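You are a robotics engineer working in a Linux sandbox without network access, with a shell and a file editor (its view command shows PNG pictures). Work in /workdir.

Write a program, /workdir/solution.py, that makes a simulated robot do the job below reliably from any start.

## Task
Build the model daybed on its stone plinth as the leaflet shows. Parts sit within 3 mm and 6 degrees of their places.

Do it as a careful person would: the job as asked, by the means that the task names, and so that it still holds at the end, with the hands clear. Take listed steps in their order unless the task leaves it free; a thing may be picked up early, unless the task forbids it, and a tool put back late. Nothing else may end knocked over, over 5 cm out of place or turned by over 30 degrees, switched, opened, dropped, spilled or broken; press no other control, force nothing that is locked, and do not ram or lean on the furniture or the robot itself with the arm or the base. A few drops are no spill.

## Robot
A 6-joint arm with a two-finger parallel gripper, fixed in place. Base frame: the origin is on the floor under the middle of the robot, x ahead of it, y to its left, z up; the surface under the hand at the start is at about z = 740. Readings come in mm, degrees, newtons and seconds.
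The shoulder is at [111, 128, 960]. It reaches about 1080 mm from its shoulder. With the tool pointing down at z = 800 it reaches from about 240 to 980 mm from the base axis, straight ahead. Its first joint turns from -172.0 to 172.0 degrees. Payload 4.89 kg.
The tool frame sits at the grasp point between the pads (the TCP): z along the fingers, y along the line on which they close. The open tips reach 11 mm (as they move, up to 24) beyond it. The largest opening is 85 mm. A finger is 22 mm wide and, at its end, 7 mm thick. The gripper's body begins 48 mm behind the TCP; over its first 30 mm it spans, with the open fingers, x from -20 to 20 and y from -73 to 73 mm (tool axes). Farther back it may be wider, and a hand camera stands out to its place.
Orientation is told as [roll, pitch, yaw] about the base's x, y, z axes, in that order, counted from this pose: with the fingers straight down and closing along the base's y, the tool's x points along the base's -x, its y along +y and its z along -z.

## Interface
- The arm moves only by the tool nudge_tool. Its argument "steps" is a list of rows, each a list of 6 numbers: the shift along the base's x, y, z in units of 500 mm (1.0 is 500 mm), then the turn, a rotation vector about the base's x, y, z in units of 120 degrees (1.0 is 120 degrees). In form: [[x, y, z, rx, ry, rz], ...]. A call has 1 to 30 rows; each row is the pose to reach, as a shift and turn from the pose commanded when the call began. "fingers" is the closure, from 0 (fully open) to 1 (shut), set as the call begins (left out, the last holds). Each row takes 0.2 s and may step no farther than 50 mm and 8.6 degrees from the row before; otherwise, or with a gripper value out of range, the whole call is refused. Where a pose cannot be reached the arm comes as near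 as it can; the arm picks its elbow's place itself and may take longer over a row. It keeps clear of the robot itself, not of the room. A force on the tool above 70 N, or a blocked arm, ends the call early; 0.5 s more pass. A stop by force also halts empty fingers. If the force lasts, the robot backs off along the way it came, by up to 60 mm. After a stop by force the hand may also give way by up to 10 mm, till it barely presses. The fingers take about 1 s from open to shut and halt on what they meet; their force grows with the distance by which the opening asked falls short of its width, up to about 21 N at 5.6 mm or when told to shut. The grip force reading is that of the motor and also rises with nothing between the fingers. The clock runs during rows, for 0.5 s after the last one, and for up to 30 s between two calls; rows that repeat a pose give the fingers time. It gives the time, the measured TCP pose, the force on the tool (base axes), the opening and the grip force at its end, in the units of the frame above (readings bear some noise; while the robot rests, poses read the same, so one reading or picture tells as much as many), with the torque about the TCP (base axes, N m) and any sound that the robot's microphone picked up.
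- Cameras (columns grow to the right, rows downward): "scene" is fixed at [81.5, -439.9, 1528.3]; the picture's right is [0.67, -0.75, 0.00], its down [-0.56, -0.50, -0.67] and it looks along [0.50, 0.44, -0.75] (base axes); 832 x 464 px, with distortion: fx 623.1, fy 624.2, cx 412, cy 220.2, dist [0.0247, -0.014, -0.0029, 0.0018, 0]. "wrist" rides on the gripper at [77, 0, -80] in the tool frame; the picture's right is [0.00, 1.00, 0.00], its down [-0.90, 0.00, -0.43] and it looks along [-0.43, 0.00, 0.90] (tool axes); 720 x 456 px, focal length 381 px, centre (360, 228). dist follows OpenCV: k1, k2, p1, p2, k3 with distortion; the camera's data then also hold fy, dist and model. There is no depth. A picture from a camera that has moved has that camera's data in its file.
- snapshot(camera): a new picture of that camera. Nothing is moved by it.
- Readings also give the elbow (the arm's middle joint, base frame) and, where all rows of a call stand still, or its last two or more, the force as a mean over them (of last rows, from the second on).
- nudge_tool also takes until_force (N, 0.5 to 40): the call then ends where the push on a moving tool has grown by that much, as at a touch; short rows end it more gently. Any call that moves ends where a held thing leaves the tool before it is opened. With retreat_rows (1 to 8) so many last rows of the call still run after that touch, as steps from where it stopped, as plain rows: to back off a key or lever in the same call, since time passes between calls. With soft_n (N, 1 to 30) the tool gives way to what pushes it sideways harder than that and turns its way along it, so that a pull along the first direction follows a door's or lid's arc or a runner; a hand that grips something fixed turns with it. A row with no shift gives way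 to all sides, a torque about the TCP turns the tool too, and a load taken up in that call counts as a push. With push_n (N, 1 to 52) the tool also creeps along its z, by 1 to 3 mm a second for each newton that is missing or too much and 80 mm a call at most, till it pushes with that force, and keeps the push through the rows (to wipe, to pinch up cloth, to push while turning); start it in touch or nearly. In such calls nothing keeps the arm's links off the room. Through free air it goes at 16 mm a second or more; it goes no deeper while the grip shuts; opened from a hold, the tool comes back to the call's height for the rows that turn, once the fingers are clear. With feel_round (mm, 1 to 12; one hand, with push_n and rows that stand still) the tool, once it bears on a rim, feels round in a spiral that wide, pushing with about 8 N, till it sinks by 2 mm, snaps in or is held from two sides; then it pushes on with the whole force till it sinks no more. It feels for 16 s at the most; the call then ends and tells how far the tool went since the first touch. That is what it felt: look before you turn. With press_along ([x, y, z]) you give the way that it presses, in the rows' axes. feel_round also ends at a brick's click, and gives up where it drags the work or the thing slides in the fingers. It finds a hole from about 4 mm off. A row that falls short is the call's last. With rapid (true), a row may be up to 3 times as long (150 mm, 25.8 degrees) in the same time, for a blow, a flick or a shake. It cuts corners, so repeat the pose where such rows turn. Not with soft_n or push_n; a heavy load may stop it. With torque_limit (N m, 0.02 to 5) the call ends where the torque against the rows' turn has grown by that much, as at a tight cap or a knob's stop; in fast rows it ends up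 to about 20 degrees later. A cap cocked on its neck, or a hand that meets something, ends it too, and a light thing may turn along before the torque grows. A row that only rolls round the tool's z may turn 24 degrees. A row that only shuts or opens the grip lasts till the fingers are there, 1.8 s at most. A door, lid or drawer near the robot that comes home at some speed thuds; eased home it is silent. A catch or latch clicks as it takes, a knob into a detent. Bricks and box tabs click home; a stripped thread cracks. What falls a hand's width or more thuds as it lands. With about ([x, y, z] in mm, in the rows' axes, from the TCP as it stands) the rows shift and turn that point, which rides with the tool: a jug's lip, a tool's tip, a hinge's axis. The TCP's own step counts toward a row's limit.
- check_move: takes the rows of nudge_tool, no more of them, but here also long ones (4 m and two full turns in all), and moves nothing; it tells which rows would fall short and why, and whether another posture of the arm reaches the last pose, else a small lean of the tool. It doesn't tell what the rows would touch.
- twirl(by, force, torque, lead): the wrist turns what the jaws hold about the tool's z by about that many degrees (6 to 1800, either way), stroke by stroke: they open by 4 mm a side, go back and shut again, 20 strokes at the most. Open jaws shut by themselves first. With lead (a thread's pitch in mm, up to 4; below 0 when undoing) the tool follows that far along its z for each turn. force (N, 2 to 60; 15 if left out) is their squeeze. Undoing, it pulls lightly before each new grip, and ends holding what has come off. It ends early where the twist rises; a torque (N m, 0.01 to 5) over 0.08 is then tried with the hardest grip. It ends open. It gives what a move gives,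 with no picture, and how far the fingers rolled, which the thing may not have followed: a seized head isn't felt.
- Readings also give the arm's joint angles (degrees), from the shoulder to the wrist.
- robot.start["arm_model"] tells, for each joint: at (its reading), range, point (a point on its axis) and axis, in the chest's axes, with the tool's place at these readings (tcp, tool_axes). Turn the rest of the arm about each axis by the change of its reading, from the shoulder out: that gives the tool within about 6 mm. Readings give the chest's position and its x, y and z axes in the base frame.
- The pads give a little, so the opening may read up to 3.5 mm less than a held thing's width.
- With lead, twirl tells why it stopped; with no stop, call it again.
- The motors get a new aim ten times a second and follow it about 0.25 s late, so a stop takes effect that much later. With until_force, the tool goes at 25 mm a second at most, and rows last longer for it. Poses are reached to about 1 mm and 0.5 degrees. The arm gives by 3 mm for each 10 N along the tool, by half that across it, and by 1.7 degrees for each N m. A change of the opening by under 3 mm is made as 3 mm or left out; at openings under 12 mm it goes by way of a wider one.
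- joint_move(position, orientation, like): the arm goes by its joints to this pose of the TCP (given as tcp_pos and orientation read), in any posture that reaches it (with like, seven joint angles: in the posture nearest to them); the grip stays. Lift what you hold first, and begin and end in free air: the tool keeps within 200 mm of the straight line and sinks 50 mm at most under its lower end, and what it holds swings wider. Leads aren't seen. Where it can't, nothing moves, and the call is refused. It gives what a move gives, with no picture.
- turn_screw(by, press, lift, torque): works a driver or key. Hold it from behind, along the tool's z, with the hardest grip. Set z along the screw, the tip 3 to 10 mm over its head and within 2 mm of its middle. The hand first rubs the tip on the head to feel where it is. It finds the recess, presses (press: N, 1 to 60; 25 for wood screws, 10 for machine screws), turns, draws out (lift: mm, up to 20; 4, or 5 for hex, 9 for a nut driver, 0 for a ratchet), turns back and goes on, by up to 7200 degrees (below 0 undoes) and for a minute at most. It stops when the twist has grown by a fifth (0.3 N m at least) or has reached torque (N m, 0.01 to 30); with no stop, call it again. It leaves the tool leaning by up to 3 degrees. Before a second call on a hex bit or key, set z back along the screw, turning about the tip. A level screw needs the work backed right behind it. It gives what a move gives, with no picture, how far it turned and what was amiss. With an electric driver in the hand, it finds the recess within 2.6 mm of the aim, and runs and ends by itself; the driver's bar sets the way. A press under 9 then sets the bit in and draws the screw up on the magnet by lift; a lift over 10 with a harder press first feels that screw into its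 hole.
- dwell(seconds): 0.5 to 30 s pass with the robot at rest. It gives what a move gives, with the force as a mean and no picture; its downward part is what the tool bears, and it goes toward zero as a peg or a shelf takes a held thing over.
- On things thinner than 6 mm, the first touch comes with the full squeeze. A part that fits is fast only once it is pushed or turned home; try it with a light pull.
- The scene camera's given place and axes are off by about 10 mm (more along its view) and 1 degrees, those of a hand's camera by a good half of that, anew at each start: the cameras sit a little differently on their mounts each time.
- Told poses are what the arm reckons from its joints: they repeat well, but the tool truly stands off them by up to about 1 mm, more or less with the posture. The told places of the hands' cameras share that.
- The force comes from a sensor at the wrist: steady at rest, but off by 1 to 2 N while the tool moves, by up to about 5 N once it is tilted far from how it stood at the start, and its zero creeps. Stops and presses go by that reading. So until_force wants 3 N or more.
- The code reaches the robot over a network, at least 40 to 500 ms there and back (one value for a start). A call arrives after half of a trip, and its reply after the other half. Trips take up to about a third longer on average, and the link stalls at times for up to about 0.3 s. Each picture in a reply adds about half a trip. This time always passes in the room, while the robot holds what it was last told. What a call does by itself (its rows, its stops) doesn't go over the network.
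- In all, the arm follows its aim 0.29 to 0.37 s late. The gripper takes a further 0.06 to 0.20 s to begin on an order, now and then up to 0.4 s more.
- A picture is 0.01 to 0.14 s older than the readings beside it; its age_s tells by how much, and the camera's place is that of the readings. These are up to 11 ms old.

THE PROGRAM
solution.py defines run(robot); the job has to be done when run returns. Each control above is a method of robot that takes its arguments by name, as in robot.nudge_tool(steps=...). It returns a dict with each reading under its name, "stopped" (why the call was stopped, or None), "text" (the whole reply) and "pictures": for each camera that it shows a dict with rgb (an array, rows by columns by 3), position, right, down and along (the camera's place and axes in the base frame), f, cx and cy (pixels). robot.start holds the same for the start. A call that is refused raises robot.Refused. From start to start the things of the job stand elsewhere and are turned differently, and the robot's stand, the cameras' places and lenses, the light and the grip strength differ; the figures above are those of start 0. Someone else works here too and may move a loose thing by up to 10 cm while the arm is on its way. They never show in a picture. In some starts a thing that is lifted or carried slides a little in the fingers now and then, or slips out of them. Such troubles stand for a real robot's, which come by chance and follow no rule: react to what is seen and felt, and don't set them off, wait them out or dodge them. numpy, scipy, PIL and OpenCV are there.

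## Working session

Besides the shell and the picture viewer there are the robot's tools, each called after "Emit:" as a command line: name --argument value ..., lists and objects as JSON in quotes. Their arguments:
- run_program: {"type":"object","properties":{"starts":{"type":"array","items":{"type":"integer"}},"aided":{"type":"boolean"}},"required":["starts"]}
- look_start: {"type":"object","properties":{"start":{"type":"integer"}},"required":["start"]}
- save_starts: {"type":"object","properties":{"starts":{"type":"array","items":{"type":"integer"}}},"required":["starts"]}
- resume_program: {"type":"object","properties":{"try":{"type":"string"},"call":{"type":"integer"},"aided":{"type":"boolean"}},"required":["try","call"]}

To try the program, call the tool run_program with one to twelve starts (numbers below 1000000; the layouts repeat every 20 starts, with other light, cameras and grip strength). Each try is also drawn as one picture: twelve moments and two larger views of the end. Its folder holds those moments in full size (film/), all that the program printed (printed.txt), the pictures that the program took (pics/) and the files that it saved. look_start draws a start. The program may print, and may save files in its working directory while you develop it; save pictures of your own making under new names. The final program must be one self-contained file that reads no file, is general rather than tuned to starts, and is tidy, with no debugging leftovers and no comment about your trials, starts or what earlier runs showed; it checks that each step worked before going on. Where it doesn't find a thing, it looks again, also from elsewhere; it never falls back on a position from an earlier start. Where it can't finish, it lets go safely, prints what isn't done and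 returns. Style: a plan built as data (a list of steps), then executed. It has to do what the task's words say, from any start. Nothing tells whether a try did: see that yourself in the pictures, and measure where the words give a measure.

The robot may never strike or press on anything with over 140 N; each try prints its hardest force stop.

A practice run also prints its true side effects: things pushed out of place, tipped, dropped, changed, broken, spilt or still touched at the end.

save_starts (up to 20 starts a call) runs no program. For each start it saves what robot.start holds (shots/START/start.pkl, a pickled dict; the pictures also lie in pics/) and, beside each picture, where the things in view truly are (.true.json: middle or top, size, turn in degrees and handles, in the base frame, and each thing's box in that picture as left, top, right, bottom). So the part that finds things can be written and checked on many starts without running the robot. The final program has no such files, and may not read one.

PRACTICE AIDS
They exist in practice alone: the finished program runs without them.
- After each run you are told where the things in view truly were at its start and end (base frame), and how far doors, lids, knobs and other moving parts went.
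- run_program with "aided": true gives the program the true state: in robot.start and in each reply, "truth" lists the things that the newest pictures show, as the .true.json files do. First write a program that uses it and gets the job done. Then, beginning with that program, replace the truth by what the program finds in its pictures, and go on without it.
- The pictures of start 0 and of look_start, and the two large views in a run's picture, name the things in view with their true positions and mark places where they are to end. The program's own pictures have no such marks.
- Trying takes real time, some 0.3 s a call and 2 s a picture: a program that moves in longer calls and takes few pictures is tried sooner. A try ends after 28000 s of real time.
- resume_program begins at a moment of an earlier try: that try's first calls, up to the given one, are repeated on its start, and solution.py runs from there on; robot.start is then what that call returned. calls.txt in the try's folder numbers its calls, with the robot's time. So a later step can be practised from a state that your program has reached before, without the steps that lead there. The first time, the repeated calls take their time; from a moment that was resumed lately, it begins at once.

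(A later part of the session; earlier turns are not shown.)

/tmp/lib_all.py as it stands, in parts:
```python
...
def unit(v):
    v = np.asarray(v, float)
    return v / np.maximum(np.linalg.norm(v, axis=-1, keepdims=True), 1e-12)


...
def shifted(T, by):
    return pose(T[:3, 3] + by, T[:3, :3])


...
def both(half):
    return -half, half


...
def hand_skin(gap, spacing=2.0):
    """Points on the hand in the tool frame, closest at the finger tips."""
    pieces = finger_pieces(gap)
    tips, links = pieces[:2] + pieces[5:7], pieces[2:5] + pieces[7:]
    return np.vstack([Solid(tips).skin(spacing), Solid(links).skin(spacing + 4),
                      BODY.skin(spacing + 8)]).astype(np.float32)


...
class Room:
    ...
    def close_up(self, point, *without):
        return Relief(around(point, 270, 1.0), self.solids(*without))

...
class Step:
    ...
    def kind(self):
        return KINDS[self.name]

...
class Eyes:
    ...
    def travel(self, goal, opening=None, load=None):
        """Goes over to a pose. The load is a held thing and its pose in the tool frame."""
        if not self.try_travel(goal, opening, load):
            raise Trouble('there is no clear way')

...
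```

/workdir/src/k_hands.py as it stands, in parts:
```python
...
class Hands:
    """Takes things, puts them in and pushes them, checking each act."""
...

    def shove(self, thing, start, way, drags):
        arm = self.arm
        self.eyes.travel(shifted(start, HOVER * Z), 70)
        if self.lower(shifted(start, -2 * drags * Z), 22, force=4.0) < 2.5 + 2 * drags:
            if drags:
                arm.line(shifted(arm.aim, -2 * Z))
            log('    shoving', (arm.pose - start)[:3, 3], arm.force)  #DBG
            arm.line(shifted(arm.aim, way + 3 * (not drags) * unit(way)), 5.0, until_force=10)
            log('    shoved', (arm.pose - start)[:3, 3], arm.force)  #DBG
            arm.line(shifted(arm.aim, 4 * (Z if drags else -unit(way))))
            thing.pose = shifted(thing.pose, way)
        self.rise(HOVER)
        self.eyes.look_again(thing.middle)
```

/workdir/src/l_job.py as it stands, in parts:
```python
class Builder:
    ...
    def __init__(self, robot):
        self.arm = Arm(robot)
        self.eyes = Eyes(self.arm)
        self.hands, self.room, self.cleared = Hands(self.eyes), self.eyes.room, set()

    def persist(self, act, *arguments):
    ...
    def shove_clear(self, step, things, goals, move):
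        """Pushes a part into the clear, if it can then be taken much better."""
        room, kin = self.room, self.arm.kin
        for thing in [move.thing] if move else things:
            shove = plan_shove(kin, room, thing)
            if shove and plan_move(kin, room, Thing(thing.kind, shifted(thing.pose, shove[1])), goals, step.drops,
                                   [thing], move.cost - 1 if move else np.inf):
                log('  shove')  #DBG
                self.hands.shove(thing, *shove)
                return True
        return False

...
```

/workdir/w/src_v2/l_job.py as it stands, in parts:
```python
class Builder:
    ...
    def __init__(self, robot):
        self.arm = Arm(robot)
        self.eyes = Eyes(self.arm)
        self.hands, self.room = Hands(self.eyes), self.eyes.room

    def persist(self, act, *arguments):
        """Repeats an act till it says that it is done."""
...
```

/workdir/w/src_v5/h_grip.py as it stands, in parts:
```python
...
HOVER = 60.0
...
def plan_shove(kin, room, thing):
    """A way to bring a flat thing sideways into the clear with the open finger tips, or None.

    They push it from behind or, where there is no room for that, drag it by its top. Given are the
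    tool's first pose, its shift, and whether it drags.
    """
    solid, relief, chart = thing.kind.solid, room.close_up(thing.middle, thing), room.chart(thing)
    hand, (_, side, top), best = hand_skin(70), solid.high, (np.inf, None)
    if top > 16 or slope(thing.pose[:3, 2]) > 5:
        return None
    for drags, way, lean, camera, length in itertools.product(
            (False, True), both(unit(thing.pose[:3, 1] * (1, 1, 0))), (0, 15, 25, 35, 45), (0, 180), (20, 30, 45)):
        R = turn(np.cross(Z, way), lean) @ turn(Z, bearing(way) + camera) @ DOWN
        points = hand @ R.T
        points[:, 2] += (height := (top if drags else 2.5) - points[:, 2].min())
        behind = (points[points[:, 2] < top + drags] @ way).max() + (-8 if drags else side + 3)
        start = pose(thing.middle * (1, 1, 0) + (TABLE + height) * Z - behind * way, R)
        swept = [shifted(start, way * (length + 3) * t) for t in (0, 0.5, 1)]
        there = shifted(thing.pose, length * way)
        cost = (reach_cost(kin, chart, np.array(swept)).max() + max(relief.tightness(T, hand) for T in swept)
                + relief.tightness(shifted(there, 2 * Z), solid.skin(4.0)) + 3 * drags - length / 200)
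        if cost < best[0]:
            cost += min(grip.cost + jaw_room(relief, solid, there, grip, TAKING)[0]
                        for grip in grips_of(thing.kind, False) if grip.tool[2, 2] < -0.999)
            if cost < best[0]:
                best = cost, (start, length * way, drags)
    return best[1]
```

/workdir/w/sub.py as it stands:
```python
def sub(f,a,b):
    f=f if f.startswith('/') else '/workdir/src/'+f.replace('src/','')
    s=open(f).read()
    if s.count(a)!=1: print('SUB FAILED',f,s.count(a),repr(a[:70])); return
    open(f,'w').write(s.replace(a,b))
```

View /workdir/w/a.png

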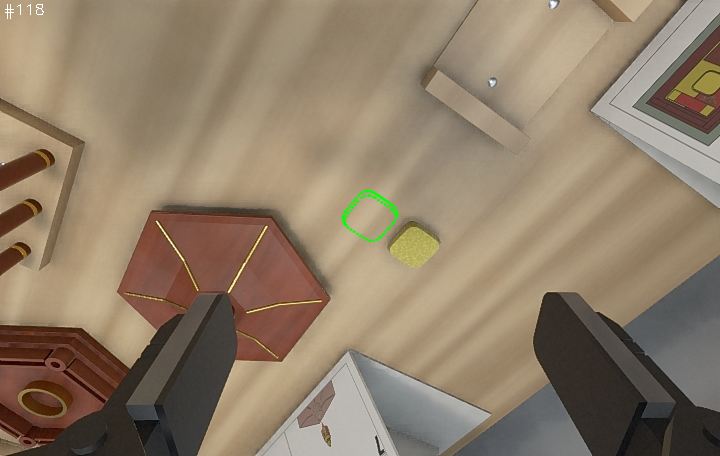

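```bash
cd /workdir && python3 - <<'E'
import sys; sys.path.insert(0,'w')
from sub import sub
sub('src/h_grip.py','''    They push it from behind or, where there is no room for that, drag it by its top. Given are the
    tool's first pose, its shift, and whether it drags.
    """
    solid, relief, chart = thing.kind.solid, room.close_up(thing.middle, thing), room.chart(thing)
    hand, (_, side, top), best = hand_skin(70), solid.high, (np.inf, None)
''','''    They push it from behind or, where there is no room for that, drag a long one by its top. Given
    are the tool's first pose, its shift, the opening, and whether it drags.
    """
    solid, relief, chart = thing.kind.solid, room.close_up(thing.middle, thing), room.chart(thing)
    (end, side, top), best = solid.high, (np.inf, None)
    gap = min(round(0.8 * end), 70)
    hand, manners = hand_skin(gap), (False, True) if end > 50 else (False,)
''')
sub('src/h_grip.py','''            (False, True), both(unit(''','''            manners, both(unit(''')
sub('src/h_grip.py','(start, length * way, drags)','(start, length * way, gap, drags)')
sub('src/k_hands.py','''    def shove(self, thing, start, way, drags):
        arm = self.arm
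        self.eyes.travel(shifted(start, HOVER * Z), 70)''','''    def shove(self, thing, start, way, opening, drags):
        arm = self.arm
        self.eyes.travel(shifted(start, HOVER * Z), opening)''')
sub('src/l_job.py','''        self.hands, self.room, self.cleared = Hands(self.eyes), self.eyes.room, set()
''','''        self.hands, self.room = Hands(self.eyes), self.eyes.room
        self.cleared, self.shoved = set(), []
''')
sub('src/l_job.py','''        """Pushes a part into the clear, if it can then be taken much better."""
        room, kin = self.room, self.arm.kin
        for thing in [move.thing] if move else things:
            shove = plan_shove(kin, room, thing)
''','''        """Pushes a part into the clear, if it can then be taken much better; from one spot twice at most."""
        room, kin = self.room, self.arm.kin
        for thing in [move.thing] if move else things:
            earlier = sum(np.linalg.norm(spot - thing.middle) < 8 for spot in self.shoved)
            shove = earlier < 2 and plan_shove(kin, room, thing)
''')
sub('src/l_job.py','''                self.hands.shove(thing, *shove)
''','''                self.shoved.append(thing.middle)
                self.hands.shove(thing, *shove)
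''')
E
grep -n "shove" w/mc.py w/chaos.py w/c1.py | head; w/lg.sh 043_start155 0 9999 '.' 150 | awk '/STEP yellow/{p=1} /STEP red/{p=0} p' | grep -v '!stopped' | cut -c1-135 | head -90
```

```text
w/mc.py:20:    def shove(s,th,a,way,d): th.pose=shifted(th.pose,way); s.trace.append('drag' if d else 'shove')
436.0 #077 STEP yellow pad (0 -19.30 64) from [680. 525. 747.] cost 0.4 w37 tip[-30, 0, 6] tilt 2/0 gaps 55/49 drop 0.0
442.1 #078 confirm [0.83 0.2 -0.23] 0.22 0.63
448.4 #078 took short -0.59 error [0.23 -0.35 -0.09] gap 38.00 force [0.3 -0.06 -0.13]
450.1 #079 held [0. -0. 1.73 -0. -14.13 -0. ] 0.09 0.35 0.64
454.7 #080 held [0. -0. 2.16 0. 9.78 0. ] 0.08 0.36 0.75
454.7 #080 model [-0.09 -0.42 0.05] 0.02 0.59
454.7 #080 miss [0.27 0.51 0.85]
457.4 #081 held [0. -0. -3.87 -0. -2.17 0. ] 0.08 0.23 0.67
457.4 #081 model [-0. 0.09 0.15] 0.01 0.67
457.4 #081 miss [0.39 0.57 0.74]
459.7 #082 held [0. -0. 1.72 0. 8.74 0. ] 0.09 0.30 0.70
459.7 #082 model [-0.02 -0.06 0.01] 0.01 0.66
459.7 #082 miss [0.47 0.59 0.48]
462.1 #083 held [0. -0. 2.35 0. 9.27 0. ] 0.15 0.35 0.75
462.1 #083 model [0.1 0. -0.02] 0.03 0.68
462.1 #083 miss [0.36 1.12 1.11]
464.4 #084 held [-0. -0. 1.91 0. 8.54 0. ] 0.07 0.33 0.72
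464.4 #084 model [-0.17 0.1 -0.12] 0.02 0.68
464.4 #084 miss [0.14 0.8 0.65]
468.1 #084 in short -0.07 force [0.7 0.3 -0.7] at [-0.3 -0.54 -0.2 -0.01 0.26 0.14]
470.2 #084 slid [-1.51 -16.61 67.99] [0.4 -0.2 -0.6] False
473.6 #084 slid [-2.23 -20.12 66.66] [0.6 -0.5 -0.7] False
487.4 #084 pressed 3.21 [-0.2 0. -0.6]
488.9 #084 rub [0.1 0. 1.9] [-1. -0.1 4.2]
490.9 #084 rub [3. 0.3 1.8] [-2.1 -1. 4.7]
492.8 #084 rub [3.6 -2. 2.1] [0.3 2.6 4.5]
495.3 #084 rub [3.2 2.2 1.9] [1. -3.3 5.3]
502.0 #084 pressed 3.32 [0.4 -0.2 0.1]
503.5 #084 rub [-0.1 0. 2. ] [-1. 0.3 4.4]
505.6 #084 rub [3.5 0.1 1.8] [-2.9 -0.1 5.4]
507.5 #084 rub [5. -2.9 1.9] [0.2 2.4 4.5]
510.3 #084 rub [4.1 3.2 1.8] [0.6 -3.4 4.5]
516.9 #084 pressed 3.35 [0.3 0.3 0.7]
518.4 #084 rub [0. 0. 1.9] [-0.8 0. 4.4]
520.7 #084 rub [4.3 0.2 1.8] [-2.5 0. 5.2]
522.8 #084 rub [5.5 -3.8 1.8] [0.4 3.3 4.4]
526.1 #084 rub [4.9 4.2 1.7] [0.8 -3.1 3.8]
532.9 #084 pressed 3.55 [-0.2 0. 0. ]
534.6 #084 PRINT Trying again: the yellow pad stands proud
548.9 #088 model [0.04 0.65 0.09] 0.44 0.78
548.9 #088 check bolster [514.07 38.54 747.25] [0.14 -0.45 -1.17 0. 0. -0.01] 0.86
548.9 #088 check yellow pad [609.78 201.51 809.12] [-27.54 -2.02 0.77 3.13 2.67 -0.24] 0.66
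548.9 #088 seated 0.51 [-27.54 -2.02 0.77 3.13 2.67 -0.24]
548.9 #088 missing []
548.9 #088 STEP yellow pad (0 -19.30 64) from [583. 199. 810.] cost 0.5 w37 tip[-30, 0, 6] tilt 4/0 gaps 55/49 drop 0.0
555.4 #089 confirm [-3.31 -0.12 -0.19] 0.09 0.77
555.4 #089 PRINT Trying again: the yellow pad lies a little differently
555.4 #089 STEP yellow pad (0 -19.30 64) from [579. 199. 810.] cost 0.5 w37 tip[-30, 0, 6] tilt 4/0 gaps 55/49 drop 0.0
557.5 #090 confirm [-3.54 -0.23 -0.12] 0.01 0.79
557.5 #090 PRINT Trying again: the yellow pad lies a little differently
557.5 #090 STEP yellow pad (0 -19.30 64) from [576. 199. 810.] cost 0.5 w37 tip[-30, 0, 6] tilt 4/0 gaps 55/49 drop 0.0
559.5 #091 confirm [-10.8 -1.07 0.01] 0.01 0.83
559.5 #091 PRINT Trying again: the yellow pad lies a little differently
559.5 #091 STEP yellow pad (0 -19.30 64) from [565. 198. 810.] cost 0.5 w37 tip[-30, 0, 6] tilt 4/0 gaps 55/49 drop 0.0
561.7 #092 confirm [-0.84 0.1 0.08] 0.04 0.89
568.3 #092 took short -0.17 error [-0.04 0.19 0.03] gap 37.20 force [0.13 0.14 1.29]
570.0 #093 held [0.01 -0.03 0.4 -0. -0.85 0. ] 0.79 0.79 0.96
572.3 #094 held [0.01 -0.03 -0.17 -0. -0.65 0. ] 0.82 0.86 0.97
572.3 #094 model [-0.16 0.27 0.09] 0.04 0.74
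572.3 #094 miss [0.16 0.55 0.54]
575.4 #095 held [0.01 -0.03 -0.18 -0. -0.64 -0. ] 0.83 0.83 0.96
575.4 #095 model [0.05 -0.2 -0.09] 0.04 0.74
575.4 #095 miss [0.13 0.73 0.41]
577.9 #096 held [0.01 -0.03 -0.21 -0. -0.62 -0. ] 0.83 0.83 0.96
577.9 #096 model [-0.04 0.16 -0.07] 0.00 0.73
577.9 #096 miss [0.5 0.53 0.44]
580.4 #097 held [0.01 -0.03 -0.2 -0. -0.56 -0. ] 0.83 0.84 0.96
580.4 #097 model [0.05 -0.12 0.05] 0.00 0.71
580.4 #097 miss [0.32 1.05 1.07]
582.9 #098 held [0.01 -0.03 -0.2 -0. -0.61 -0. ] 0.83 0.84 0.96
582.9 #098 model [0.02 -0.02 0.05] 0.01 0.71
582.9 #098 miss [0.07 0.28 0.63]
585.2 #098 in short 0.21 force [0.5 -0.6 -1.2] at [-0.01 -0.32 0.25 -0.17 -0.09 0.1 ]
587.3 #098 slid [-1.14 -17.2 68.63] [0.1 0.1 -1.4] False
590.9 #098 slid [-1.34 -19.79 64.41] [0.6 -0.9 -1.1] False
603.6 #098 pressed -1.60 [0.4 0.1 0.5]
614.8 #098 pressed -0.37 [-0.2 -0.2 1. ]
616.5 #099 model [0.45 -0.11 -0.02] 0.02 0.76
616.5 #099 inspect [0.37 0.15 -0.75 -0.07 0.35 0.07] 0.94 0.99
```

```bash
cd /workdir && ls && wc -l src/*.py && cat w/mc.py | head -60 && cat build.sh final.sh
```

```text
build.sh
final.sh
pics
runs
shots
solution.py
src
start0
w
    94 src/a_head.py
   139 src/b_solid.py
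   206 src/c_parts.py
   322 src/d_vision.py
   151 src/e_arm.py
   410 src/f_find.py
   144 src/g_room.py
   243 src/h_grip.py
    58 src/i_plan.py
   241 src/j_eyes.py
   322 src/k_hands.py
   170 src/l_job.py
  2500 total
# mc.py seed minutes [kinds]: drops with perfect eyes and hands through the real Builder.mount
import sys; A=sys.argv[1:]; sys.argv=sys.argv[:1]
exec(open('/workdir/w/rv.py').read().split("if __name__")[0])
exec("def settle"+open('/workdir/w/t18.py').read().split("def settle")[1].split("def scene")[0])
from types import SimpleNamespace as NS
log=lambda *a:None; describe=lambda m:''
_print=print
def rooms():
    out={}
    for d in sorted(glob.glob('/workdir/runs/*/state.pkl')):
        name=d.split('/')[-2]
        if int(name[:3])<20 or os.path.getsize(d)<200000: continue
        R=Run(name); ns=[n for n in R.S if len(R.S[n]['things'])==len(PLAN) and R.S[n]['bench'] is not None and all(b is None for _,_,b in R.S[n]['things'])]
        if ns: out[int(name.split('start')[1])%20]=(R,ns[0])
    return out
class MH:
    def __init__(s,b,rng): s.b,s.rng,s.move,s.trace=b,rng,None,[]
    def take(s,m): s.m=m; m.thing.built=None
    def put_in(s,step): s.m.thing.pose,s.m.thing.built=s.m.goal,step; s.trace.append('M%.0f'%s.m.cost)
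    def shove(s,th,a,way,d): th.pose=shifted(th.pose,way); s.trace.append('drag' if d else 'shove')
    def bed_down(s,t): pass
    def set_down(s,goal,gap):
        m,room=s.m,s.b.room; th=m.thing; k=th.kind; th.pose=m.goal; tag='e' if m.grip.edgy else 'p'
        for T,rest in (room.bench@np.array(p) for p in k.perches):
            if np.allclose(T,m.goal): th.pose=rest; tag='L'; break
        else:
            if k.name=='long apron' and abs(slope(m.goal[:3,2])-119)<3: th.pose=resting(k.solid,turn(Z,bearing(m.goal[:3,0]))@turn(X,71*np.sign(m.goal[2,1])),th.middle)
            elif m.grip.edgy or not any(np.allclose(m.goal[2,:3],R[2],atol=1e-3) for R in k.parks): th.pose=settle(k,room.close_up(th.middle,th),th.middle,m.goal[:3,:3],s.rng)
        s.trace.append(f'{tag}:{k.name.split()[0][:5]}{slope(th.pose[:3,2]):.0f}')
def case(RS,seed,names):
    rng=np.random.default_rng(seed); L=list(RS)[rng.integers(len(RS))]; R,n=RS[L]; room=R.room(n)
    room.clutter[2]=(LEAFLET,room.bench@pose((0,40,0)))
    tr=truth_of(L)[0]
    if abs(wrapped(bearing(room.plinth[:3,0])-tr['yaw']))>90: room.plinth=room.plinth@pose(R=turn(Z,180))
    kin=Kinematics(pickle.load(open(f'/workdir/shots/{L}/start.pkl','rb')))
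    steps=[s for s in PLAN if not names or s.name in names]; step=steps[rng.integers(len(steps))]; k=step.kind
    for s in PLAN[:PLAN.index(step)]:
        ts=room.loose(s.kind); t=ts[rng.integers(len(ts))]; t.pose,t.built=room.plinth@s.seat,s
    ts=room.loose(k); th=ts[rng.integers(len(ts))]; mode=rng.choice(['lift','lift','way','way','model'])
    goal=(room.plinth@step.seat)[:3,3]
    if mode=='lift': p=th.middle+rng.normal(size=3)*18; yaw=bearing(th.pose[:3,0])+rng.normal()*12
    elif mode=='way': t=rng.uniform(0.1,0.9); p=th.middle*(1-t)+t*goal+rng.normal(size=3)*25; yaw=rng.uniform(0,360)
    else: p=goal+rng.normal(size=3)*20; yaw=bearing((room.plinth@step.seat)[:3,0])+rng.normal()*20
    sd=80 if k.rail or 'apron' in k.name or k.name in('leg','low table') else 12
    Rr=turn(Z,yaw)@turn(Y if k.name=='leg' else X,rng.normal()*sd)
    th.pose=settle(k,room.close_up(p,th),p,Rr,rng)
    b=Builder.__new__(Builder); b.room,b.cleared=room,set(); b.arm=NS(kin=kin,robot=NS(Refused=KeyboardInterrupt))
    b.eyes=NS(hunt=lambda k:None,look_again=lambda *a:None); b.hands=MH(b,rng); b.inspect=lambda t:None
    return L,mode,step,th,b
if __name__=='__main__':
    RS=rooms(); t00=time.time(); seed=int(A[0])
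    while time.time()-t00<60*float(A[1]):
        seed+=1; L,mode,step,th,b=case(RS,seed,A[2:]); room=b.room; P=th.pose; t0=time.time(); ok=False
        F=room.plinth if room.on_plinth(th) else room.bench; loc=inverse(F)@P; where='plinth' if F is room.plinth else 'bench'
        try:
            for i in range(14):
                todo=[s for s in room.open_steps(PLAN) if s.kind is step.kind]
                if not todo: ok=True; break
                b.mount(todo[0])
        except Trouble as e: b.hands.trace.append('TROUBLE')
#!/bin/sh
# build.sh [extra files appended]
cd /workdir; cat src/*.py "$@" > solution.py; python3 -c "import ast;ast.parse(open('solution.py').read())"
#!/bin/sh
cd /workdir; cat src/*.py | grep -v '#DBG' > solution.py
python3 - <<'P'
import re,ast
s=open('/workdir/solution.py').read()
s=re.sub(r'\n{4,}','\n\n\n',s).rstrip()+'\n'
ast.parse(s); open('/workdir/solution.py','w').write(s)
P
```

```bash
cd /workdir && cat src/j_eyes.py
```

```text
# ---------------------------------------------------------------- doing the job

TRIES = 16
UNSEEN = Solid([box((-300, 1300), (-1200, 900), (TABLE, TABLE + 70), colour=PLAIN)]), np.eye(4)


class Moved(Trouble):
    """Something near a point, perhaps a built part that is now suspect, is not where it was believed to be."""

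    def __init__(self, text, point, suspect=None):
        super().__init__(text)
        self.point, self.suspect = point, suspect


class Eyes:
    """Takes the hand to where it can see, and keeps the room up to date."""

    def __init__(self, arm):
        self.arm, self.room, self.surveys = arm, Room(None), 0
        self.directions, self.hunches, self.doubted = itertools.cycle(CLOSE_LOOKS), [], []
        self.room.clutter = [UNSEEN]

    def travel(self, goal, opening=None, load=None):
        """Goes over to a pose. The load is a held thing and its pose in the tool frame."""
        if not self.try_travel(goal, opening, load):
            raise Trouble('there is no clear way')

    def try_travel(self, goal, opening, load=None):
        """Where there is no direct way, the hand first draws back into the open and sets its fingers there."""
        ahead = bearing((goal if self.room.plinth is None else self.room.plinth)[:3, 3])
        hub = upright(520 * heading(ahead) + (TABLE + 280) * Z, ahead)
        if self.take_route(goal, hub, opening, load):
            return True
        log('  !withdraw', self.arm.aim[:3, 3], goal[:3, 3])  #DBG
        self.take_route(hub, hub, None, load, anyhow=True)
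        self.arm.follow([self.arm.aim] * 5, opening)
        return self.take_route(goal, hub, opening, load)

    def take_route(self, goal, hub, opening, load, anyhow=False):
        arm, room = self.arm, self.room
        body = [hand_skin(round(gap), 6.0) for gap in (arm.gap, arm.gap if opening is None else opening)]
        if load:
            body.append(carry(load[1], load[0].kind.solid.skin(6.0)))
        chart, body = room.chart(*(load or ())[:1]), np.vstack(body).astype(np.float32)
        path = route(arm, chart, goal, body, hub, anyhow)
        if path is None:
            return False
        if not arm.follow(path + [goal], opening):
            log('  !travel', step_between(goal, arm.pose), arm.force, arm.reply['text'][:300])  #DBG
            raise Trouble('the arm was stopped on its way')
        arm.aim = arm.pose
        return True

    def look_at(self, point, distance, azimuth, elevation):
        """A view of a point, from about that direction; None if the hand can't get there."""
        arm, chart = self.arm, self.room.chart()
        outward = bearing(point)
        for farther, lower, swing in itertools.product((0, 50, 110), (0, 8, 16, 26), (0, 0.5, 1)):
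            T = aimed(point, distance + farther, azimuth + swing * wrapped(outward - azimuth), elevation - lower)
            if (arm.kin.reaches(T[None], chart)[0] and chart.headroom([T], hand_skin(85, 6.0), 16)[0] > 16
                    and self.try_travel(T, 85)):
                return arm.look()
        return None

    def look_round(self, point, distance, directions):
        views = [self.look_at(point, distance, bearing(point) + turned, elevation) for turned, elevation in directions]
        return [view for view in views if view]

    def spot_plinth_from(self, lookouts):
        """The plinth's rough pose, from the first of some lookouts that shows it whole."""
        for point in lookouts:
            for distance in (450, 380, 420):
                view = self.look_at(point, distance, bearing(point), 82)
                plinth, whole = spot_plinth(view) if view else (None, False)
                if plinth is None:
                    break
                point = plinth[:3, 3]
                if whole and distance != 450:
                    return plinth, view
        raise Trouble('the plinth is not to be seen')

    def find_plinth(self):
        """Finds the plinth where the scene camera is aimed, and calibrates the hand camera on it."""
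        scene = self.arm.robot.start['pictures']['scene']
        aim = scene['position'] + scene['along'] * (TABLE - scene['position'][2]) / scene['along'][2]
        aim = aim - 80 * heading(bearing(aim))
        plinth, view = self.spot_plinth_from([turn(Z, swing) @ aim for swing in (0, -20, 10, -40)])
        top = plinth[:3, 3] + 16 * Z
        views = [view] + [self.look_at(top, distance, bearing(top) + turned, elevation)
                          for turned, elevation, distance in CALIBRATION]
        views = [view for view in views if view]
        self.arm.camera.seat = np.eye(4)
        plinth, misfit = calibrate(self.arm.camera, views, plinth, (20, 14, 10, 8, 4, 3, 2, 2))
        log('plinth', plinth[:3, 3], bearing(plinth[:3, 0]), 'misfit', misfit, 'seat', self.arm.camera.seat[:3, 3])  #DBG
        if misfit > 0.6:
            raise Trouble('the pictures of the plinth disagree')
        self.room.plinth = by_veins(pose(plinth[:3, 3], turn(Z, bearing(plinth[:3, 0]))), views)

    def find_bench(self):
        """Finds the bench's holders by the rails that stand in them."""
        room, views = self.room, []
        centre = room.plinth[:3, 3]
        for swings, ahead in (((-40, 0, 30), 230), ((-75, -20, 15), 160)):
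            for swing in swings:
                azimuth = bearing(centre) + swing
                views.append(self.look_at(centre + ahead * heading(azimuth), 400, azimuth, 64))
            views = [view for view in views if view]
            room.bench = locate_bench(views, centre)
            if room.bench is not None:
                break
        else:
            raise Trouble('the holders are not to be seen')
        room.holders = [(solid, room.bench) for solid in HOLDERS]
        room.clutter = [UNSEEN, (WALLS, room.bench), (OTHER_KIT, room.bench), (LEAFLET, room.bench @ pose((0, 40, 0)))]

    def survey(self):
        """Looks over the whole bench for the loose parts, each time from other angles."""
        room = self.room
        turned, lower = ((0, 0), (35, 12), (-35, 12))[self.surveys % 3]
        self.surveys += 1
        azimuth = bearing(room.bench[:3, 1]) + turned
        views = [self.look_at(carry(room.bench, np.array([x, y, 0])), 380, azimuth, elevation - lower)
                 for x, y, elevation in SURVEY]
        views = [view for view in views if view]
        group = [(solid, np.eye(4)) for solid in HOLDERS]
        room.bench = fit(group, room.bench, views, SLIDING, FINE)
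        room.holders = [(solid, room.bench) for solid in HOLDERS]
        leaflets = find_leaflets(views, room.bench) or [c for c in room.clutter if c[0] is LEAFLET]
        room.clutter = [(WALLS, room.bench), (OTHER_KIT, room.bench), *leaflets]
        corners = carry(room.bench, BENCH)
        self.take_stock(views, Grid(corners.min(0), corners.max(0), 3.0))

    def look_again(self, point, suspect=None):
        """Looks closely round a point where things may not be as believed."""
        room = self.room
        point = np.array([*point[:2], min(around(point, 20, 4.0).relief(room.solids()).mean() + 10, TABLE + 80)])
        views, built = self.look_round(point, 300, next(self.directions)), []
        if np.linalg.norm(point - room.plinth[:3, 3]) < 170:
            self.sight_model(views)
            built = [thing for thing in room.things if thing.built and (thing is suspect or not thing.built.depth)]
        self.take_stock(views, around(point, 210, 3.0), built, suspect)

    def hunt(self, kind):
        """Looks farther afield while a part of a kind is missing. In the end a faint trace on the model will do."""
        room, self.hunches = self.room, []
        if room.missing(kind):
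            self.look_again(room.plinth[:3, 3])
        if room.missing(kind):
            self.survey()
        hunches = [hunch for hunch in self.hunches if hunch[0].kind is kind]
        if room.missing(kind) and hunches:
            room.things.append(max(hunches, key=rating)[0])

    def check(self, thing, views, tolerance):
        """Corrects by some views what is believed of a thing. It takes good grounds to count a built one as loose.

        A loose one that fits but poorly is put in doubt, to be searched for anew.
        """
        room, kind = self.room, thing.kind
        solids = near_by(*thing.placed, room.solids(thing))
        T, score = pin_down(kind, kind.flips(thing.pose), views, solids, thorough=not thing.built)
        log('  check', kind.name, thing.middle, step_between(thing.pose, T) * (1, 1, 1, 57, 57, 57), score)  #DBG
        if thing.built:
            seat = kind.nearest(room.seat_of(thing.built), thing.pose)
            seated = likeness(alone(kind.solid), seat, best_views(kind.solid, seat, views), solids)
            log('    seated', seated, step_between(seat, T) * (1, 1, 1, 57, 57, 57))  #DBG
            if room.in_place(thing.built, T, tolerance) and score > FAINT:
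                thing.pose = T if score > SURE else thing.pose
                return
            if seated > max(score - 0.12, FAINT) or (score > FAINT and room.engaged(thing.built, T)):
                return
            thing.built = None
        thing.pose = room.settled(kind, T)
        if score < room.least_likeness(thing):
            room.things.remove(thing)
        elif score < clear_likeness(kind) and not room.on_plinth(thing):
            room.things.remove(thing)
            self.doubted.append((thing, score))

    def take_stock(self, views, grid, built=(), suspect=None):
        """Checks the loose things in a patch against views, then some built ones, and looks for missing ones."""
        room = self.room
        points = grid.points(*np.indices(grid.shape))
        for things in (room.loose(), built):
            count, self.doubted = len(room.things), []
            for thing in things:
                inside = ((thing.middle > points[0, 0]) & (thing.middle < points[-1, -1]))[:2].all()
                if inside and len(best_views(*thing.placed, views)) >= 3:
                    self.check(thing, views, 2.0 if thing is suspect else 2.8)
            if things is not built or len(room.things) < count:
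                self.find_missing(views, grid)
        log('  missing', [kind.name for kind in KINDS.values() if room.missing(kind)])  #DBG

    def find_missing(self, views, grid):
        """Searches a patch of the table by colour, and then the model by edges."""
        room = self.room
        hull = Hull(views, [thing.placed for thing in room.things] + [(OTHER_KIT, room.bench)])
        allowed = grid.relief(room.clutter) < TABLE + 5
        for kind in filter(room.missing, KINDS.values()):
            rivals = [(thing.pose, score) for thing, score in self.doubted if thing.kind is kind]
            for T, score in search(kind, room.missing(kind), hull, grid, allowed, room.solids(), rivals):
                room.things.append(Thing(kind, room.settled(kind, T)))
                hull.explain(kind.solid, T)
                log('  found', kind.name, room.things[-1].middle, round(bearing(T[:3, 0])), 'tilt', round(slope(T[:3, 2])), score)  #DBG
        views = best_views(PLINTH, room.plinth, views, 4)
        for kind in filter(room.missing, KINDS.values()) if len(views) > 2 else ():
            known = [(PLINTH, room.plinth)] + [thing.placed for thing in room.things if room.on_plinth(thing)]
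            T, score = comb(kind, views, known, room.plinth)
            log('  combed', kind.name, carry(T, kind.solid.middle), round(bearing(T[:3, 0])), 'tilt', round(slope(T[:3, 2])), score)  #DBG
            if score > TRACED:
                room.things.append(Thing(kind, T))
            elif score > HINTED:
                self.hunches.append((Thing(kind, T), score))

    def sight_model(self, views, held=None, reaches=()):
        """Brings the plinth, with all that is built on it, to where the views show it."""
        room = self.room
        firm = [thing for thing in room.things if thing.built and thing.built.firm]
        group = alone(PLINTH) + [(thing.kind.solid, inverse(room.plinth) @ thing.pose) for thing in firm]
        others = near_by(PLINTH, room.plinth, [t.placed for t in room.things if t not in firm and t is not held], 70)
        others += [held.placed] if held else []
        T, score = refit(group, [fit(group, room.plinth, views, SLIDING, reaches, others)], views, SLIDING, others)
        log('    model', step_between(room.plinth, T)[:3], apart(room.plinth, T)[1], score)  #DBG
        if score < 0.3:
            return False
        room.move_model(T)
        return True

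    def find_model(self):
        """Finds the plinth anew, after it was moved."""
        room = self.room
        centre = room.plinth[:3, 3]
        views = self.look_round(centre, 380, ((-40, 80), (40, 80)))
        if not self.sight_model(views):
            plinth, _ = self.spot_plinth_from([centre, turn(Z, -15) @ centre])
            room.move_model(min((plinth, plinth @ pose(R=turn(Z, 180))), key=lambda T: apart(T, room.plinth)[1]))
            views = self.look_round(plinth[:3, 3], 300, ((-40, 80), (40, 80)))
            if not self.sight_model(views, reaches=(20, 14, 10)):
                raise Trouble('the plinth is not to be seen')
```

```bash
cd /workdir && cat src/l_job.py
```

```text
class Builder:
    """Works through the plan, and deals with what goes wrong."""

    def __init__(self, robot):
        self.arm = Arm(robot)
        self.eyes = Eyes(self.arm)
        self.hands, self.room = Hands(self.eyes), self.eyes.room
        self.cleared, self.shoved = set(), []

    def persist(self, act, *arguments):
        """Repeats an act till it says that it is done."""
        trouble = None
        for _ in range(TRIES):
            try:
                if trouble:
                    self.recover(trouble)
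                trouble = None
                if act(*arguments) is not False:
                    return
            except (Trouble, self.arm.robot.Refused, ValueError, LookupError) as caught:
                print('Trying again:', caught)
                if not isinstance(caught, Trouble): log('  !CRASH', __import__('traceback').format_exc())  #DBG
                trouble = caught
        raise Trouble(trouble or 'a part cannot be brought into a good position')

    def recover(self, trouble):
        held = self.hands.move
        self.put_back()
        if held:
            self.eyes.look_again(held.thing.middle)
        if isinstance(trouble, Moved):
            if trouble.point is None:
                self.eyes.find_model()
            else:
                self.eyes.look_again(trouble.point, trouble.suspect)

    def put_back(self):
        hands = self.hands
        if hands.move:
            hands.rise(30)
            hands.set_down(hands.source @ hands.hold, hands.move.take_gap)

    def mount(self, step):
        """One go at a step. False if it only made ready for the next go."""
        room, kin = self.room, self.arm.kin
        if not room.open_steps([step]):
            return True
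        self.eyes.hunt(step.kind)
        goals, move = step.kind.twins(room.seat_of(step)), None
        inside = [thing for thing in room.loose() if near_by(step.kind.solid, goals[0], [thing.placed], 1)]
        for thing in inside:
            if thing.kind is step.kind and (room.in_place(step, thing.pose) or room.engaged(step, thing.pose)):
                thing.pose, thing.built = step.kind.nearest(goals[0], thing.pose), step
                if step.tucked:
                    self.hands.bed_down(thing)
                return True
        if len(inside) > sum(thing.kind is step.kind for thing in inside[:1]) and self.park(self.parkings(inside)):
            return False
        things = room.loose(step.kind)
        things = [thing for thing in things if thing in inside] or list(filter(room.on_plinth, things)) or things
        if not things:
            raise Trouble(f'no {step.name} is to be seen')
        if not step.depth and room.in_place(step, things[0].pose, 6):
            goals = [shifted(goal, (goal - things[0].pose)[:3, 3] * (0.5, 0.5, 0)) for goal in goals]
        for thing in things:
            move = plan_move(kin, room, thing, goals, step.drops, limit=move.cost if move else np.inf) or move
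        log('STEP', step.name, step.place, move and describe(move))  #DBG
        if (move is None or move.cost > 1.5 + 0.4 * move.drop) and self.shove_clear(step, things, goals, move):
            return False
        if move is None:
            if not self.park(self.remedies(step, things, goals)):
                raise Moved(f'there is no way to take the {step.name}', things[0].middle)
            return False
        self.hands.take(move)
        self.hands.put_in(step)
        self.inspect(move.thing)
        return bool(move.thing.built)

    def shove_clear(self, step, things, goals, move):
        """Pushes a part into the clear, if it can then be taken much better; from one spot twice at most."""
        room, kin = self.room, self.arm.kin
        for thing in [move.thing] if move else things:
            earlier = sum(np.linalg.norm(spot - thing.middle) < 8 for spot in self.shoved)
            shove = earlier < 2 and plan_shove(kin, room, thing)
            if shove and plan_move(kin, room, Thing(thing.kind, shifted(thing.pose, shove[1])), goals, step.drops,
                                   [thing], move.cost - 1 if move else np.inf):
                log('  shove')  #DBG
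                self.shoved.append(thing.middle)
                self.hands.shove(thing, *shove)
                return True
        return False

    def parkings(self, things):
        """Moves that put one of some things aside, the better first."""
        for planner in (plan_parking, plan_rescue):
            moves = [planner(self.arm.kin, self.room, thing) for thing in things]
            yield from sorted(filter(None, moves), key=lambda move: move.cost)

    def remedies(self, step, things, goals):
        """Moves that might help a step on: one of its own parts laid better, or another put out of the way."""
        room, kin, later = self.room, self.arm.kin, PLAN[PLAN.index(step) + 1:]
        places = [thing.placed for thing in things] + [(step.kind.solid, goals[0])]
        others = [other for other in room.things if other not in things and other.built in (None, *later)
                  and near_by(*other.placed, places, 70)]
        ideal = [Thing(step.kind, T) for T in room.free_places(things[0], np.eye(3), 2)[::5]]
        if any(plan_move(kin, room, thing, goals, step.drops, things) for thing in ideal):
            yield from self.parkings(things)
        yield from self.parkings([other for other in others
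                                  if any(plan_move(kin, room, thing, goals, step.drops, [other]) for thing in things)])
        yield from self.parkings([other for other in others if any(
            plan_parking(kin, room, thing, [other]) and not plan_parking(kin, room, thing) for thing in things)])
        for other in sorted(others, key=lambda other: -later.index(other.built) if other.built else -len(later)):
            if (step, other) not in self.cleared:
                self.cleared.add((step, other))
                yield from self.parkings([other])

    def park(self, moves):
        """Does the first of some moves that put a thing aside. False if there is none."""
        move = next(moves, None)
        if move:
            log('  park', move.thing.kind.name, describe(move))  #DBG
            self.hands.take(move)
            self.hands.set_down(shifted(move.goal, move.drop * Z), move.leave_gap)
            self.eyes.look_again(move.thing.middle)
        return bool(move)

    def inspect(self, thing):
        """Checks that a part that was let go lies in its place; in doubt it is looked at from all sides."""
        room, group, views = self.room, alone(thing.kind.solid), [self.arm.look()]
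        self.eyes.sight_model(views)
        others = near_by(*thing.placed, room.solids(thing))
        T, score = refit(group, [thing.pose], views, SEATED, others)
        log('    inspect', step_between(thing.pose, T) * (1, 1, 1, 57, 57, 57), likeness(group, thing.pose, views, others), score)  #DBG
        if score < (FAINT if thing.kind.rail else LIKELY) or not room.in_place(thing.built, T):
            self.eyes.look_again(thing.middle, thing)
        elif score > SURE:
            thing.pose = T

    def advance(self):
        """Does the first step that is open; with none left, looks the model over. True if all is well."""
        steps = self.room.open_steps(PLAN)
        if steps:
            self.persist(self.mount, steps[0])
            return False
        self.persist(self.eyes.look_again, self.room.plinth[:3, 3])
        return not self.room.open_steps(PLAN)

    def build(self):
        try:
            for act in (self.eyes.find_plinth, self.eyes.find_bench, self.eyes.survey):
                self.persist(act)
            if not any(self.advance() for _ in range(len(PLAN) + TRIES)):
                raise Trouble('parts keep leaving their places')
        except Trouble as trouble:
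            self.give_up(trouble)
        self.hands.rise(HOVER)

    def give_up(self, trouble):
        """Lets go safely and tells what is left to do."""
        try:
            self.put_back()
        except (Trouble, self.arm.robot.Refused):
            if self.hands.move:
                self.hands.sink()
                self.hands.let_go(self.hands.move.take_gap)
        print(f'Giving up: {trouble}. Not put in:', ', '.join(step.name for step in self.room.open_steps(PLAN)))


def run(robot):
    Builder(robot).build()
```

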